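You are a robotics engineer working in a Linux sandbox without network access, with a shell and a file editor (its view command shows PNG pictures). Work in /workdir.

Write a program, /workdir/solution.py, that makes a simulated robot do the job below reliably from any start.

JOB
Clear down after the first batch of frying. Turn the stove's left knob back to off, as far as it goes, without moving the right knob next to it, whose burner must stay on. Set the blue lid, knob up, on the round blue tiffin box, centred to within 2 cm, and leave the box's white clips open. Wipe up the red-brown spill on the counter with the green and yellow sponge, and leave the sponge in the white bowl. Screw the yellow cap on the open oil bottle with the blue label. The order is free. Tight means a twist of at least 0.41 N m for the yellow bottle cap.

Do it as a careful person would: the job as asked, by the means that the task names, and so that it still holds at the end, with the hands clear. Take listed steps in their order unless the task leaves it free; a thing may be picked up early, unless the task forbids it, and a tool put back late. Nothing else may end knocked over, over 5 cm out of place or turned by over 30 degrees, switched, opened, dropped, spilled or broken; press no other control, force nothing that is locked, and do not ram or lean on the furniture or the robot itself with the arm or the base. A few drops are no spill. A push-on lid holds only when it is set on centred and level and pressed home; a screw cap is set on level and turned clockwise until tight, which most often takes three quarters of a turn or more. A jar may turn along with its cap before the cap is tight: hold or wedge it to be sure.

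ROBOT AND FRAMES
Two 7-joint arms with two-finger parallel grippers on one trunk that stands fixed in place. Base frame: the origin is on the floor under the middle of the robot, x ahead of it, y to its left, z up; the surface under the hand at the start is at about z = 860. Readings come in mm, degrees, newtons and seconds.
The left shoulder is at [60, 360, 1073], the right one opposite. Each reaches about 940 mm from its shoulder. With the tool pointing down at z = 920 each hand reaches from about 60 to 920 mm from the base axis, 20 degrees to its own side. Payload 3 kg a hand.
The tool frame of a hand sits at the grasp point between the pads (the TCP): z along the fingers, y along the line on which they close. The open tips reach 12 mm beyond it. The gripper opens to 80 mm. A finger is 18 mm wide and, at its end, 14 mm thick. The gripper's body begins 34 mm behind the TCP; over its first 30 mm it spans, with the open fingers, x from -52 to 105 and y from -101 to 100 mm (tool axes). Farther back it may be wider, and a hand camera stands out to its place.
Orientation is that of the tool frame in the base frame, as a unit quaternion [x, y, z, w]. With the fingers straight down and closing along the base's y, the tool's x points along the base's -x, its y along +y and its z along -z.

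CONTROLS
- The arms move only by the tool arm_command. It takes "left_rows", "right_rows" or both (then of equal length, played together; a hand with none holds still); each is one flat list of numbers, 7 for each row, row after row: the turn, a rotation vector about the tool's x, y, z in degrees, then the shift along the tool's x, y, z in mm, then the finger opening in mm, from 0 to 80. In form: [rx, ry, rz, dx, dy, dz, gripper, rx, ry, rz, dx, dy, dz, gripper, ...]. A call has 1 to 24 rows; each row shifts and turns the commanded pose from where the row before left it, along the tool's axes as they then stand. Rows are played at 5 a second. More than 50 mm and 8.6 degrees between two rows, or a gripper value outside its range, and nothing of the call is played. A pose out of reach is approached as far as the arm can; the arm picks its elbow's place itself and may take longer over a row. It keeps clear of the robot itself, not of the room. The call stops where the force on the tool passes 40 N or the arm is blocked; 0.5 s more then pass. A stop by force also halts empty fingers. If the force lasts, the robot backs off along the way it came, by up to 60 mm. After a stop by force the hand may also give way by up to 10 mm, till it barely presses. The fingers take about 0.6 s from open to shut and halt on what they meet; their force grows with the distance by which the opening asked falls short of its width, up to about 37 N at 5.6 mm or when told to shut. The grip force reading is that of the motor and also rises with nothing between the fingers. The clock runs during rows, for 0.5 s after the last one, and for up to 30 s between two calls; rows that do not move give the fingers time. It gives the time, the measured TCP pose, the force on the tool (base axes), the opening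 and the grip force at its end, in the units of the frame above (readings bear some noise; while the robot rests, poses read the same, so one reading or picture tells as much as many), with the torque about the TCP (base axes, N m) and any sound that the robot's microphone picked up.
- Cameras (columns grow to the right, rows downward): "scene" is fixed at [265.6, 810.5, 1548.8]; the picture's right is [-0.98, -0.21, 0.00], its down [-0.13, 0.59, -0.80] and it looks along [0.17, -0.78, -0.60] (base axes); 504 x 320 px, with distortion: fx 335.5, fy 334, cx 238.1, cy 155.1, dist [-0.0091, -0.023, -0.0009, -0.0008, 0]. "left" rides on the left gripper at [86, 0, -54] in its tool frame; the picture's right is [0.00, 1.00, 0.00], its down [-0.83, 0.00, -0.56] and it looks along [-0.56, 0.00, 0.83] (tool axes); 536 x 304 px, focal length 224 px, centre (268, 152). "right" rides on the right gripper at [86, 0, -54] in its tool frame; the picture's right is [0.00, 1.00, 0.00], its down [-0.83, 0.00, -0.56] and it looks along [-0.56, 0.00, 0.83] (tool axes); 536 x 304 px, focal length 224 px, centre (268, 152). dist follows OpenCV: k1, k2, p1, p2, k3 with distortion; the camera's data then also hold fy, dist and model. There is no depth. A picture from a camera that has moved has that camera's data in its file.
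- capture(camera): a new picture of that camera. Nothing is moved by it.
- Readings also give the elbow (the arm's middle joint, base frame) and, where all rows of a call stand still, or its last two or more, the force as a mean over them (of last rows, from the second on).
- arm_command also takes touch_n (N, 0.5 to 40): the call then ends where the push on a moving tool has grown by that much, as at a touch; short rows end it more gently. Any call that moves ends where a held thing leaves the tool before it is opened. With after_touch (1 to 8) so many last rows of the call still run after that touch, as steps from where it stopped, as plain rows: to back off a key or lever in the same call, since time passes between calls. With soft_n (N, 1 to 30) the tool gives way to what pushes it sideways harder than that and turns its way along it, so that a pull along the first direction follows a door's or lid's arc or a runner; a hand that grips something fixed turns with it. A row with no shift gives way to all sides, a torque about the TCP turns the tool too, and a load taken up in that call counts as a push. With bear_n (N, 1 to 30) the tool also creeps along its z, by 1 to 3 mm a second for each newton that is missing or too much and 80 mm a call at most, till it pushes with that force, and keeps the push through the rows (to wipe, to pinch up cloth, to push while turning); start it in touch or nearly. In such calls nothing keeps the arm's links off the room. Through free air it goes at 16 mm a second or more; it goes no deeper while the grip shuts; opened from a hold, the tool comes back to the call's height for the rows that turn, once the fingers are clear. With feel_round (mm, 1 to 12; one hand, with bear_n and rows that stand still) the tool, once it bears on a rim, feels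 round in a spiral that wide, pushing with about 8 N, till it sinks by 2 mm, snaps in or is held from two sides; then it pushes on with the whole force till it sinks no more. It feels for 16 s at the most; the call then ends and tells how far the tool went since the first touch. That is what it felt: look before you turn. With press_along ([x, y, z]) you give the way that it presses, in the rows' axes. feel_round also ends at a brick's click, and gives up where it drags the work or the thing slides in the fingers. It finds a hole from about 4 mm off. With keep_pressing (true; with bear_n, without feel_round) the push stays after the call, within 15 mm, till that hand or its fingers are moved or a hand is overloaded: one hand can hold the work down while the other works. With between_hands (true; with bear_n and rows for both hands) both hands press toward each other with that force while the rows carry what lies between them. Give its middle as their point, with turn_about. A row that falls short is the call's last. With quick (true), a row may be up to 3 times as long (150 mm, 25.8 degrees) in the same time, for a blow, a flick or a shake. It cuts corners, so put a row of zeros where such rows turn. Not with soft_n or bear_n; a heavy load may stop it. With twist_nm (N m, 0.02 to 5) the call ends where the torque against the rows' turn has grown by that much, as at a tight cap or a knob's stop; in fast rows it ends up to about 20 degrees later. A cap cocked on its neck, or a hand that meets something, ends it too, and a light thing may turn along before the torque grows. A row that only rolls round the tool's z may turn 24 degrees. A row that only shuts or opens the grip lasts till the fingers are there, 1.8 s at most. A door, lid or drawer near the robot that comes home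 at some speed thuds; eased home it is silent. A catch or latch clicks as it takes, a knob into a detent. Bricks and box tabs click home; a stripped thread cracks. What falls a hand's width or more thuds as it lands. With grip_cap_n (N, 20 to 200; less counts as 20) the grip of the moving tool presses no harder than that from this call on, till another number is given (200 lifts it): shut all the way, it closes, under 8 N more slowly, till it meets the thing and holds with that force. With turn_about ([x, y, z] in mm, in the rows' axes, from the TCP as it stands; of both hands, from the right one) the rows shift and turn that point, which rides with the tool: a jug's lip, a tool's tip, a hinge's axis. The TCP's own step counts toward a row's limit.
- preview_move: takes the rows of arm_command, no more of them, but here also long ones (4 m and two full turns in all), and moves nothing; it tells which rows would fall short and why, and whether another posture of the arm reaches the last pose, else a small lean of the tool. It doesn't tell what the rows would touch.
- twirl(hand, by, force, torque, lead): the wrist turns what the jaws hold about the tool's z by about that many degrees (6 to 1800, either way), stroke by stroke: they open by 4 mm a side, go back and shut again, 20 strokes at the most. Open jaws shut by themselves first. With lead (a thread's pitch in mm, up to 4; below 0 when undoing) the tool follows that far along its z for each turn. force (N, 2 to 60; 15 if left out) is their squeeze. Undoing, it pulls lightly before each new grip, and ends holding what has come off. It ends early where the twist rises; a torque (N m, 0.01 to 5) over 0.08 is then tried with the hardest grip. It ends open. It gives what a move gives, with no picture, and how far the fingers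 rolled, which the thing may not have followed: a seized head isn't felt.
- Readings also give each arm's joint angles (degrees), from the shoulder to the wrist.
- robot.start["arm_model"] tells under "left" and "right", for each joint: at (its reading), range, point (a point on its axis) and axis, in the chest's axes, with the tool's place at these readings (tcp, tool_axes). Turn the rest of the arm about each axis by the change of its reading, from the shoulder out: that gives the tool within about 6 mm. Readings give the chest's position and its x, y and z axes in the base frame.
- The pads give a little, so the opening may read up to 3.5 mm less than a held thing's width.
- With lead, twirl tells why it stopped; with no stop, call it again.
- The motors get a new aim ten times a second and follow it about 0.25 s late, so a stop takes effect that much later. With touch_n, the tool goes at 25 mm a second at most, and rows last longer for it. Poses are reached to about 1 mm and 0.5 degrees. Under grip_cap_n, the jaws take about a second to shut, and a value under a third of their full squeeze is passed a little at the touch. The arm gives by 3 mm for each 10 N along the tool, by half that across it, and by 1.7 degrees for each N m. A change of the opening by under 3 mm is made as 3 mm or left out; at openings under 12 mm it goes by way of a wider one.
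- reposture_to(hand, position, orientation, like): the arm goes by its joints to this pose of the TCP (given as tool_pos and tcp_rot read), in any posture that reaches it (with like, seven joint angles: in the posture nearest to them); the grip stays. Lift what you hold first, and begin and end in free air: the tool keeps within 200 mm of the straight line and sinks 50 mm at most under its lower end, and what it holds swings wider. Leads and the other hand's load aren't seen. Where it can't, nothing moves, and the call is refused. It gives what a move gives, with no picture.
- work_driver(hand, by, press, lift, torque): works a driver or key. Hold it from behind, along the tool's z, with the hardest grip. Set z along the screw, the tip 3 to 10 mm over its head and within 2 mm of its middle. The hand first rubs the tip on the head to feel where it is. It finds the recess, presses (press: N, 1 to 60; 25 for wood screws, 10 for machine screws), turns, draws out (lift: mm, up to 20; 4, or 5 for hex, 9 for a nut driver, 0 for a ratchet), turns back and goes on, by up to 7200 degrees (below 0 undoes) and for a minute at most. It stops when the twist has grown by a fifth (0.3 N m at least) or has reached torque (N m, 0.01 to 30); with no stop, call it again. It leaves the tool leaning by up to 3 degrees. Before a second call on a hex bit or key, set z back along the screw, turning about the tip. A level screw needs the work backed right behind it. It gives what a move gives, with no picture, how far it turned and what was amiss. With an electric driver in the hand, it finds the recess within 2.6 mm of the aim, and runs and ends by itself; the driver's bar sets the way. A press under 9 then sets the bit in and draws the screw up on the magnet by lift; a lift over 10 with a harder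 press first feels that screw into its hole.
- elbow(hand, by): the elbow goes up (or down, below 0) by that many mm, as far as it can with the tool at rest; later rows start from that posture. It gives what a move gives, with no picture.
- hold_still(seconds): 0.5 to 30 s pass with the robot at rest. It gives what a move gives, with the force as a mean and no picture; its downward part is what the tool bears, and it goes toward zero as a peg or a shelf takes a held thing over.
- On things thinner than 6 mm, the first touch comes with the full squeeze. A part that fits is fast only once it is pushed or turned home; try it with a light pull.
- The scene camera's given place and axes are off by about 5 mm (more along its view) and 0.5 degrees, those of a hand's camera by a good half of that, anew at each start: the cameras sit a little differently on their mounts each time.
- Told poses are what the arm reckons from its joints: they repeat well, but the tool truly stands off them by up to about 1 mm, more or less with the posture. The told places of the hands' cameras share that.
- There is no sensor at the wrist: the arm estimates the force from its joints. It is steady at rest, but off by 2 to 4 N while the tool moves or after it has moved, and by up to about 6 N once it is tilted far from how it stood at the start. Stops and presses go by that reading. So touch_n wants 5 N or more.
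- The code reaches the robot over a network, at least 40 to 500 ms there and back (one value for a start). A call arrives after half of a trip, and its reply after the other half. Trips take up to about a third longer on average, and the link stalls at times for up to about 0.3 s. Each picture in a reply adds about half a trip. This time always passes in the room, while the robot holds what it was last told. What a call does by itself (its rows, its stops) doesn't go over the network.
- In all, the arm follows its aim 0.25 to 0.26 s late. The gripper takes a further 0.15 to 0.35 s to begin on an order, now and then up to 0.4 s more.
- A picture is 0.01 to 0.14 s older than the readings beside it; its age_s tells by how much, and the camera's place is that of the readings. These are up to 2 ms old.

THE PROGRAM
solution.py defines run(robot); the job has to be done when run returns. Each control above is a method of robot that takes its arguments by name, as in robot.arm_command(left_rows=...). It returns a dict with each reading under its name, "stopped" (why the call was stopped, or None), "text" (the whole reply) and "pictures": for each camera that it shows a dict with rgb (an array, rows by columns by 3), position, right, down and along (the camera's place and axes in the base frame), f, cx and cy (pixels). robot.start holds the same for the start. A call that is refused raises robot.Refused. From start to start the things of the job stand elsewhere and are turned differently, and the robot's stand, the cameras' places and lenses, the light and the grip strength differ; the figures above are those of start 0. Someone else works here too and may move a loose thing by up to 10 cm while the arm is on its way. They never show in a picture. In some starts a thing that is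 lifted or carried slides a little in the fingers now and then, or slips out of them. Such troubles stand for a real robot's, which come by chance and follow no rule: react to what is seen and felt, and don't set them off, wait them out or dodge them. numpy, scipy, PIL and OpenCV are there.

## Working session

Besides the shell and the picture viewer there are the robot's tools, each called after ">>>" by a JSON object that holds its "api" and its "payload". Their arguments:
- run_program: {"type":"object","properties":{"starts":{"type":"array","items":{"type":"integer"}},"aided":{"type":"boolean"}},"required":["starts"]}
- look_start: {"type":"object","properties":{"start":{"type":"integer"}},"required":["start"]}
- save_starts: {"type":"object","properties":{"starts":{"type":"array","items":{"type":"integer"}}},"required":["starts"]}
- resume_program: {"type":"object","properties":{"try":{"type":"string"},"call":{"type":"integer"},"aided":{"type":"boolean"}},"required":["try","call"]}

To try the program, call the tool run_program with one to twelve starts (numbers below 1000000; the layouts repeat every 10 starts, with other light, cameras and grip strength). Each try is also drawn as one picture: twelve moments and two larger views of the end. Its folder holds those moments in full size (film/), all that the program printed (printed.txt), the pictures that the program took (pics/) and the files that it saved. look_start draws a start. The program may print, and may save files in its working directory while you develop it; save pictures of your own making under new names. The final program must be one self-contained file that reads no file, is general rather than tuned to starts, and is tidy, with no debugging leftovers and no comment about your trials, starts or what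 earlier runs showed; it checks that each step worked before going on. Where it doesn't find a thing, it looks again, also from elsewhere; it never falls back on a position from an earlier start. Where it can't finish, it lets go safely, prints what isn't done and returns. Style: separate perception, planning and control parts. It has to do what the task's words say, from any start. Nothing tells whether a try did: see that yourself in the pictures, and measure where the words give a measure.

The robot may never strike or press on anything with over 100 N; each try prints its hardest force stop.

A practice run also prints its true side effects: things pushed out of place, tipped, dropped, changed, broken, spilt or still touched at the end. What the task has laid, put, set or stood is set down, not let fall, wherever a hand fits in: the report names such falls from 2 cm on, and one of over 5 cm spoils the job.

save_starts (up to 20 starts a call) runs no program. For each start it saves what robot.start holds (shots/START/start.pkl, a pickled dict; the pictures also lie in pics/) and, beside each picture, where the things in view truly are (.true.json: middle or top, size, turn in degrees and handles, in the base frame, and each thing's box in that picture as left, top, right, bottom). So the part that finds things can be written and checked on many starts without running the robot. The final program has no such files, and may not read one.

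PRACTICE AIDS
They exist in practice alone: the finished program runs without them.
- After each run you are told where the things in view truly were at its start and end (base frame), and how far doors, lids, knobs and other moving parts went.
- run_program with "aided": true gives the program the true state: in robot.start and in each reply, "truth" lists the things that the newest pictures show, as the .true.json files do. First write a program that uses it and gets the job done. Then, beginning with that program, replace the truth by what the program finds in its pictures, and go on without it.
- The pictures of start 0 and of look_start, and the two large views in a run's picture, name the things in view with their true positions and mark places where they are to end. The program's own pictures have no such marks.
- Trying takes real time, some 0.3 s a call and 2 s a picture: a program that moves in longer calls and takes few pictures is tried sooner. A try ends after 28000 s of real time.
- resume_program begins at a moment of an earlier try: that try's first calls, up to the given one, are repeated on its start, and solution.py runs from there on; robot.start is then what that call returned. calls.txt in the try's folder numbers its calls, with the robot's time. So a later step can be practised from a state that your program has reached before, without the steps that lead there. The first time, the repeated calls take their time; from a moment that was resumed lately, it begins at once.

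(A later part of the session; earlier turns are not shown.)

```bash
cd /workdir && cat src/35_planner.py
```

```text
# ======================================================================================
# Planning: poses for each part of the job
# ======================================================================================

Plan = namedtuple("Plan", "poses joints merit")
Load = namedtuple("Load", "name offset points")
Grip = namedtuple("Grip", "height out wide shut force gaps leans")

CRUISE = 265.0            # Height of the TCP over the counter at which a hand clears everything.
HOVER, NEAR = 80.0, 32.0  # How far before a grasp the last two looks are taken.
LIFT = 45.0               # How far a thing is lifted at first.
BACK_OUT = 60.0           # How far a hand draws back from what it has set down.
LEAST_CLEARANCE, FAIR_MERIT, AMPLE_CLEARANCE = 5.0, 9.0, 28.0
SWIVELS = (0, -15, 15, -30, 30, -50, 50)  # Of the elbow, from the top.
CLUTTER_HEIGHT, CLUTTER_FRINGE = 100.0, 45.0
LID_SEAT, CAP_SEAT, NECK_TOP, SPONGE_SEAT = 81.0, 193.0, 202.5, 19.0
# Where a thing is held (up and out from its foot), the openings asked before and in the grasp, the greatest force,
# the openings that tell of a hold, and how the hand may lean from upright.
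GRIPS = {"lid": Grip(32.0, 0.0, 60.0, 0.0, 200.0, (22, 50), (0, 10, -10, 20, -20, 28, -28)),
         "cap": Grip(14.5, 0.0, 56.0, 0.0, 25.0, (27, 50), (0, 12, -12, 25, -25, 38, -38)),
         "sponge": Grip(24.0, 0.0, 80.0, 32.0, 25.0, (25, 50), (0, 12, -12, 25, -25, 38, -38)),
         "box": Grip(78.0, 69.0, 40.0, 0.0, 200.0, (-1, 15), (0, 10, -10, 20, -20)),
         "bottle": Grip(103.0, 0.0, 80.0, 0.0, 200.0, (50, 76), (85,))}
SPONGE_SOLE = np.array([50.0, 26.0])  # Half the length and width of the sponge while the fingers pinch its waist.
SPONGE_BALLS = np.array([[x, y, -16, 16] for x in np.linspace(-37, 37, 7) for y in (-16, 0, 16)])
LAPS = np.array([size * np.clip(1.3 * heading(a), -1, 1) for size in (10, 20, 20) for a in range(0, 360, 45)] + [(0, 0)])


class Scene:
    """What is known of the room."""

    def __init__(self, counter):
        self.counter = counter
        self.things = {}
        self.done_with = set()
        self.homes = {}
        self.ground = np.empty((0, 2))
        self.spill, self.rubbed = None, False
        self.knob = None
        self.tried = []
        self.bare_room = self.clutter_room = WORKSPACE.room(np.zeros(WORKSPACE.xy.shape[:2], bool))

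    def note(self, thing):
        self.things[thing.name] = thing
        self.ground = np.vstack([self.ground, bulk(thing)[::5, :2]])

    def put_away(self, name):
        self.things.pop(name, None)
        self.done_with.add(name)

    def misgivings(self, pose):
        """How much a grasp is like those that were tried at that place before, and so did not work."""
        return sum(max(15 - angle_between(pose.R, old.R) / 4, 0) for old in self.tried if distance(pose.p, old.p) < 20)

    def levels(self, name):
        """The heights at which a thing may stand."""
        return [self.counter] + [self.counter + LID_SEAT] * (name == "lid")

    def allows(self, thing):
        """The lid is either on the box or beside it; the box's own blue wall can pass for a lid inside it."""
        if thing.name != "lid" or thing.lean.any() or "box" not in self.things:
            return True
        return (distance(thing.p[:2], self.things["box"].p[:2]) < 90) == (thing.p[2] > self.counter + LID_SEAT / 2)


def held_as(thing, pose):
    return Load(thing.name, (thing.p - pose.p) @ pose.R, (bulk(thing) - pose.p) @ pose.R)


def slid(load, by):
    """The load after it has slid up between the fingers."""
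    return Load(load.name, load.offset - by * Z, load.points - by * Z)


def load_pose(load, p, R):
    """The pose of the hand that brings the foot of its load to p."""
    return Pose(p - R @ load.offset, R)


def merit_of(*plans):
    return max((plan.merit for plan in plans if plan), default=-np.inf)


def margin_of(plans, least):
    """How far the best of the plans is from the least merit that will do (0) toward the greatest (1)."""
    return (merit_of(*plans) - least) / (AMPLE_CLEARANCE - least)


def nearest(arms, p):
    return min(arms, key=lambda arm: distance(arm.model.shoulder, p))


def yawed(R, steps=10):
    return [turn(Z, yaw) @ R for yaw in range(0, 360, steps)]


def thickest(stains):
    """A sample of the stains round the place where they lie thickest."""
    stains = stains[::1 + len(stains) // 150]
    near = cdist(stains, stains) < 55
    return stains[near[near.sum(1).argmax()]]


def dabbing(stains, spots, R):
    """Some of the spots for the sponge, such that each stain gets well under it. Also gives the share of the stains
    that stick out from under the first dab, and the share that all of them miss."""
    inside = (SPONGE_SOLE - np.abs((stains - spots[:, None]) @ R[:2, :2])).min(-1)
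    soaked, left, dabs = np.clip(inside / 22, 0, 1), np.ones(len(stains)), []
    while not dabs or len(dabs) < 6 and (soaked * left).max() > 0.25:
        best = (soaked @ left ** 2).argmax()
        dabs.append(best)
        left = left * (1 - soaked[best])
    return spots[dabs], (inside[dabs[0]] < 4).mean(), left.mean()


def rubbing(middle, spots, R):
    """The spots that come nearest to the laps round the middle."""
    return spots[cdist(middle + LAPS @ R[:2, :2].T, spots).argmin(1)]


def knob_pose(knob, R, gap, ahead, right, up):
    """The pose that brings the front edge of the right fingertip to that place, counted from the bar's front."""
    return Pose(knob + (ahead - BAR_STANDOFF, -right, up) - R @ (-9, -7 - gap / 2, 12), R)


class Planner:
    def __init__(self, scene):
        self.scene = scene

    def overhead(self, pose, extra=0.0):
        return Pose(at(pose.p, max(pose.p[2], self.scene.counter + CRUISE + extra)), pose.R)

    def clearance(self, balls, ignore=()):
        """Least distance between a set of balls, or each of several sets, and the things of the job."""
        return np.min([np.full(balls.shape[:-2], np.inf)]
                      + [post_clearance(balls, *post) for thing in self.scene.things.values()
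                         if thing.name not in ignore for post in posts_of(thing)], axis=0)

    def clutter_clearance(self, balls):
        """Like clearance, for other things, of which neither the edge nor the height is known well."""
        beside = WORKSPACE.lookup(self.scene.clutter_room, balls) - CLUTTER_FRINGE
        return float((np.maximum(beside, balls[:, 2] - self.scene.counter - CLUTTER_HEIGHT) - balls[:, 3]).min())

    def merit(self, body, fingers, ignore, other_arm=None):
        everything = np.vstack([body, fingers])
        clear = min(self.clearance(everything, ignore), 2 * ((body[:, 2] - body[:, 3]).min() - self.scene.counter))
        if other_arm is not None:
            clear = min(clear, (cdist(body[:, :3], other_arm[:, :3]) - body[:, 3:] - other_arm[:, 3]).min())
        if clear < LEAST_CLEARANCE:
            return -np.inf
        return min(clear, AMPLE_CLEARANCE) + 0.3 * min(self.clutter_clearance(everything) - 10, 0)

    def choose(self, arm, options, ignore=(), gap=80.0, swivels=SWIVELS):
        """The best plan among options (penalty, poses): within reach, clear of things, and easy on the wrist."""
        fingers, other_arm, ranked, best = finger_balls(gap), arm.other.parked, [], None
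        for penalty, poses in options:
            hands, tips = (np.vstack([placed(balls, pose) for pose in poses]) for balls in (arm.model.hand, fingers))
            ranked.append((self.merit(hands, tips, ignore) - penalty, penalty, poses, hands, tips))
        ranked.sort(key=lambda entry: -entry[0])
        for bound, penalty, poses, hands, tips in ranked:
            for rank, swivel in enumerate(swivels):
                if bound - rank <= merit_of(best):
                    break
                joints = arm.model.trace(poses, swivel)
                if joints is None:
                    continue
                strain = max(abs(q[6] - arm.model.limits[6].mean()) for q in joints) - 100
                merit = self.merit(np.vstack([hands, *map(arm.model.links, joints)]), tips, ignore, other_arm) \
                    - penalty - rank - 0.15 * max(strain, 0)
                if merit > merit_of(best):
                    best = Plan(poses, joints, merit)
                if arm.load:
                    break
        return best

    def choose_loaded(self, arm, options, ignore=(), gap=None):
        """Like choose, for a hand that carries something and so keeps its elbow as it is, as far as it can."""
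        options = [(penalty + angle_between(arm.pose.R, poses[0].R) / 57, poses) for penalty, poses in options]
        return self.choose(arm, options, ignore, gap or GRIPS[arm.load.name].wide, arm.joints[2] * np.array([1, 0.5, 0]))

    def reach(self, arm, pose):
        return self.choose(arm, [(0, [pose])])

    def tour(self, arm, poses):
        """Plans for those of the poses that are within reach, in the order that turns the wrist least."""
        return sorted(filter(None, (self.reach(arm, pose) for pose in poses)), key=lambda plan: -plan.joints[0][6])

    def lookout(self, arm, x=370.0, outward=310.0, height=430.0, yaw=0.0):
        """A pose from which the hand's camera overlooks the counter. The first one is the arm's resting place."""
        place = np.array([x, arm.model.side * outward, self.scene.counter + height])
        return self.reach(arm, Pose(place, facing(yaw, -12)))

    def views_round(self, arm, thing):
        """Poses that show a thing from several sides, slants and heights."""
        sights = [(yaw, 0, CRUISE - 10) for yaw in (0, 270, 180, 90)]
        sights += [(0, 25, 290), (180, 25, 290), (0, -25, 290), (0, 0, 400)]
        poses = [backed(Pose(thing.p, facing(yaw, pitch)), back) for yaw, pitch, back in sights]
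        return self.tour(arm, poses)

    def views_of_sides(self, arm, thing):
        """Poses round a thing from which the camera looks in at its sides."""
        poses = [Pose(thing.p + at(-130 * heading(yaw), CRUISE), facing(yaw, pitch))
                 for yaw, pitch in zip(range(0, 360, 40), itertools.cycle((0, 12)))]
        return self.tour(arm, poses)

    def view_over(self, arm, thing):
        """A pose from which the camera looks down on a thing."""
        return self.choose(arm, [(abs(yaw) / 30 + abs(pitch + 10), [Pose(thing.p + CRUISE * Z, facing(yaw, pitch))])
                                 for yaw in range(-60, 61, 30) for pitch in (-10, 0, 10)])

    def carry(self, arm, pose, joints):
        """The way to a pose for a hand with a load, as low as the things on the counter allow."""
        start, load = arm.pose, specks(arm.load.points[::2])
        count = 2 + int(max(distance(start.p[:2], pose.p[:2]) / 25, np.abs(joints - arm.joints).max() / 7))
        postures = [arm.joints + t * (joints - arm.joints) for t in np.linspace(0, 1, count)]
        reached = [arm.model.forward(q)[0] for q in postures]
        axes = [start.R] + [r.R for r in reached[1:-1]] + [pose.R]
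        for z in np.arange(min(start.p[2], pose.p[2]), self.scene.counter + CRUISE + 60, 20):
            way = [Pose(at(p, z), R) for p, R in zip(np.linspace(start.p, pose.p, count), axes)]
            balls = np.vstack([np.vstack([placed(np.vstack([arm.model.hand, load]), step),
                                          arm.model.links(q) + np.r_[step.p - r.p, 0]])
                               for step, q, r in zip(way, postures, reached)])
            if min(self.clearance(balls), self.clutter_clearance(balls) + 20) > 20:
                break
        return way + [pose]

    def stand_by(self, arm):
        """Where a hand with a load is out of the other's way."""
        place = np.array([400.0, 330.0 * arm.model.side, self.scene.counter + CRUISE + 40])
        return self.choose_loaded(arm, [(0, [Pose(place, R)]) for R in yawed(arm.pose.R)])

    def from_above(self, thing, upright):
        grip, tip = GRIPS[thing.name], tipping(thing)
        yaws = (thing.yaw, thing.yaw + 180) if thing.name == "sponge" else range(0, 360, 10)
        for yaw, pitch in itertools.product(yaws, (0,) if upright else grip.leans):
            R = facing(yaw, pitch)
            spot = (grip.height - 4 + 0.08 * abs(pitch)) * Z + grip.out * R[:, 1]
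            pose = backed(Pose(thing.p + tip @ spot, tip @ R), 4)
            hover = backed(pose, HOVER)
            yield (0.5 * abs(pitch) + abs(wrap(yaw)) / 90,
                   [self.overhead(Pose(hover.p, R)), hover, backed(pose, NEAR), pose])

    def from_the_side(self, arm, thing):
        """From the arm's own side, nearly level and with the camera on top."""
        grip, inward = GRIPS[thing.name], -90 * arm.model.side
        for off, pitch in itertools.product(range(-45, 46, 5), grip.leans):
            pose = backed(Pose(thing.p + grip.height * Z, facing(inward + off, pitch, 180)), 6)
            before = backed(pose, 100)
            yield abs(off) / 15, [self.overhead(before, 60), before, backed(pose, 58), pose]

    def grasp(self, arm, thing, upright=False, to=None):
        """Overhead, hovering, near and round the thing; if it is to be slid to a place, such that it can be."""
        options = []
        for penalty, poses in self.from_the_side(arm, thing) if thing.name == "bottle" else self.from_above(thing, upright):
            penalty += self.scene.misgivings(poses[-1])
            poses += [] if to is None else [shifted(pose, to - thing.p) for pose in reversed(poses)]
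            if thing.name == "bottle":  # A level hand comes down low, and far from what it grasps.
                penalty -= min(0, *(self.clutter_clearance(placed(arm.model.hand, pose)) for pose in poses))
            options.append((penalty, poses))
        plan = self.choose(arm, options, (thing.name,), GRIPS[thing.name].wide, SWIVELS[:5] if upright else SWIVELS)
        return plan and plan._replace(poses=plan.poses[:4])

    def draw_out(self, arm):
        """The shift along the counter that a load needs before it can be lifted, if it lies under a clip."""
        load, hand = specks(arm.load.points), np.vstack([arm.model.hand, finger_balls(arm.gap)])

        def worth(shift):
            drawing = [shifted(arm.aim, share * shift) for share in (0.5, 1)]
            lifting = [backed(drawing[-1], share * LIFT) for share in (0.3, 0.6, 1)]
            load_room = self.clearance(np.vstack([placed(load, pose) for pose in lifting]))
            hand_room = self.clearance(np.vstack([placed(hand, pose) for pose in drawing + lifting]))
            return min(load_room, hand_room + 5, 8) - np.linalg.norm(shift) / 20

        return max((at(size * heading(toward), 0) for size in range(0, 91, 15) for toward in range(0, 360, 20)), key=worth)

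    def slider(self, arms, thing, to, least_merit=-np.inf):
        """The arm that can best slide a thing straight to that place; None if neither can or others are in the way."""
        way = np.array([[*(xy + shift), self.scene.counter, radius] for xy, radius, _ in posts_of(thing)
                        for shift in np.linspace(0, (to - thing.p)[:2], 10)])
        if self.clearance(way, (thing.name,)) < 0:
            return None
        merits = {arm: merit for arm in arms if (merit := merit_of(self.grasp(arm, thing, to=to))) > least_merit}
        return max(merits, key=merits.get, default=None)

    def has_room(self, thing):
        """Whether a thing would stand on the bare counter there, apart from the others."""
        posts = np.array([[*xy, self.scene.counter, radius] for xy, radius, _ in posts_of(thing)])
        return (WORKSPACE.lookup(self.scene.bare_room, posts) > posts[:, 3]).all() \
            and self.clearance(posts, (thing.name,)) > 15

    def supposing(self, thing):
        """A planner for the scene as it would be if a thing stood there."""
        scene = copy.copy(self.scene)
        scene.things = {**scene.things, thing.name: thing}
        return Planner(scene)

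    def way_made(self, arms, margin):
        """A thing as it should stand for an action to have room, if it is in the way and can be slid there.
        Given a planner, the function margin tells the margin of its plans for that action."""
        if margin(self) > 0:
            return None
        things = self.scene.things
        blockers = [things[name] for name in GRIPS if name in things
                    and margin(self.supposing(things[name]._replace(p=things[name].p - 1000 * Z))) > 0]
        best, best_margin = None, 0.0
        for size, thing, toward in itertools.product((40, 80, 130, 190), blockers, range(0, 360, 30)):
            moved = thing._replace(p=thing.p + at(size * heading(toward), 0))
            gained = margin(self.supposing(moved)) if self.has_room(moved) else 0.0
            if gained > best_margin and self.slider(arms, thing, moved.p, least_merit=0):
                best, best_margin = moved, gained
            if best_margin > 0.5:
                break
        return best

    def helper(self, arm, thing, upright):
        """The arm that had better set a thing on a freer spot before this one grasps it; None if there is no need."""
        direct = self.grasp(arm, thing, upright)
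        if direct and direct.merit > FAIR_MERIT:
            return None
        ways = [(direct.merit + 6, None)] if direct else []
        ways += [(plan.merit, helper) for helper in (arm, arm.other) if (plan := self.grasp(helper, thing))]
        return max(ways, key=lambda way: way[0], default=(0, None))[1]

    def put(self, arm, foot, ignore=(), hover=40.0):
        """To set the load down at foot, from above, such that the hand can back out and rise."""
        options = []
        for R in yawed(arm.pose.R):
            pose = load_pose(arm.load, foot, R)
            out = backed(pose, BACK_OUT)
            options.append((0, [shifted(pose, hover * Z), self.overhead(out), out, pose]))
        return self.choose_loaded(arm, options, ignore)

    def put_in_bowl(self, arm, bowl):
        """Like put, but the hand may lean to reach, and its body stays over the rim."""
        options = []
        for R, lean in itertools.product(yawed(arm.pose.R), (0, 10, -10, 20, -20, 28, -28)):
            pose = load_pose(arm.load, bowl.p + SPONGE_SEAT * Z, R @ turn(Y, lean))
            body = placed(arm.model.hand, pose)
            pose = shifted(pose, max(0, bowl.p[2] + height_of("bowl") + 6 - (body[:, 2] - body[:, 3]).min()) * Z)
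            options.append((0.3 * abs(lean), [shifted(pose, 95 * Z), pose]))
        return self.choose_loaded(arm, options, ("bowl",))

    def put_aside(self, arm, taker):
        """To set the load on a bare spot among the things of the job, where the taker can grasp it upright."""
        scene, name, best = self.scene, arm.load.name, None
        radius = radius_of(name)
        ground = cv2.convexHull(scene.ground.astype(np.float32))
        spots = [at(xy, scene.counter) for xy in WORKSPACE.xy[::7, ::7][scene.bare_room[::7, ::7] > radius + 12]
                 if cv2.pointPolygonTest(ground, tuple(xy), True) > radius]
        spots = [spot for spot in spots if self.clearance(np.array([[*spot, radius]])) > 25
                 and self.clearance(np.array([[*(spot + 60 * Z), 60]])) > 25]
        for spot in sorted(spots, key=lambda spot: distance(spot[:2], arm.pose.p[:2]))[:60]:
            plan = self.put(arm, spot)
            again = plan and self.grasp(taker, Thing(name, spot, bearing(plan.poses[-1].R[:, 0])), True)
            if again and min(plan.merit, again.merit) > merit_of(best):
                best = plan._replace(merit=min(plan.merit, again.merit))
                if best.merit > AMPLE_CLEARANCE - 9:
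                    break
        return best

    def wipe(self, arm, stains):
        """Over the landing place, on each dab and along the laps; an empty hand is tried as if it held the sponge.

        The soft sponge may brush things and slip under the tip of a clip. It comes down and goes up at the landing
        place, where no clip is over it."""
        stains, level = thickest(stains), Pose(GRIPS["sponge"].height * Z, facing())
        load = arm.load or held_as(Thing("sponge", np.zeros(3), 0.0), level)
        middle, hand = at(stains.mean(0), self.scene.counter), np.vstack([arm.model.hand, finger_balls(40)])
        grid = Chart((-55, -55), (56, 56), 5.0).xy.reshape(-1, 2)
        grid = grid[np.argsort(np.linalg.norm(grid, axis=1))]
        shifts = np.pad(grid, ((0, 0), (0, 2)))[:, None]
        options = []
        for R in yawed(level.R, 15):
            pose = load_pose(load, middle, R)
            room, sponge_room = (self.clearance(balls + shifts, ("sponge",))
                                 for balls in (placed(hand, pose), placed(SPONGE_BALLS, Pose(middle, R))))
            to_wipe, to_land = (grid[(room > 8) & (sponge_room > least)] for least in (-7, 7))
            if len(to_land):
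                dabs, sticking_out, missed = dabbing(stains - middle[:2], to_wipe, R)
                spots = (to_land[cdist(dabs[:1], to_land).argmin()], *dabs, *rubbing(dabs.mean(0), to_wipe, R))
                landing, *poses = (shifted(pose, at(spot, 0)) for spot in spots)
                if missed < 0.8:
                    options.append((50 * sticking_out + 80 * missed, [shifted(landing, 45 * Z), *poses]))
        if arm.load:
            return self.choose_loaded(arm, options, gap=40)
        return self.choose(arm, options, ("sponge",), 40, (0,))

    def wiper(self, arms, stains):
        """The arm that gets at the stains best, with the least setting aside of the sponge; None if neither does."""
        sponge, bowl = self.scene.things["sponge"], self.scene.things["bowl"]
        worth = {arm: plan.merit - 8 * (bool(self.helper(arm, sponge, True)) + (arm is not nearest(arms, bowl.p)))
                 for arm in arms if (plan := self.wipe(arm, stains))}
        return max(worth, key=worth.get, default=None)

    def press_clip(self, arm, box, toward):
        """For shut fingers: overhead, over the clip that stands out that way, and along the arc on which it opens.
        They slant inward, so that the hook at the clip's end does not catch on them as they rise."""
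        options = []
        for off in range(-45, 46, 15):
            way = [Pose(box.p + at(out * heading(toward), up), facing(toward + 180 + off, 15))
                   for out, up in ((90, 125), (90, 102), (103, 86), (102, 61))]
            options.append((abs(off) / 10, [self.overhead(way[0]), *way]))
        return self.choose(arm, options, ("box",), gap=0)

    def knob(self, arm, knob):
        """Overhead, before the panel, and along the finger's way to the bar and round it; and the opening for it."""
        plans = []
        for gap in (80, 55, 35):
            options = []
            for yaw, pitch in itertools.product((0, -4, 5, 10), (42, 46, 38)):
                R = facing(yaw, pitch)
                before = knob_pose(knob, R, gap, -95, 10, 60)
                way = [knob_pose(knob, R, gap, *place)
                       for place in ((-68, 8, 40), (-41, 5, 20), (-14, 0, 0), (4, -14, 10), (4, 16, -3))]
                penalty = abs(yaw) / 2 + abs(pitch - 42) + (80 - gap) / 15
                options.append((penalty, [self.overhead(before, -20), before, *way]))
            plans.append((self.choose(arm, options, gap=gap, swivels=(-15, -5, -25, 5, 20)), gap))
        return max(plans, key=lambda entry: merit_of(entry[0]))
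```

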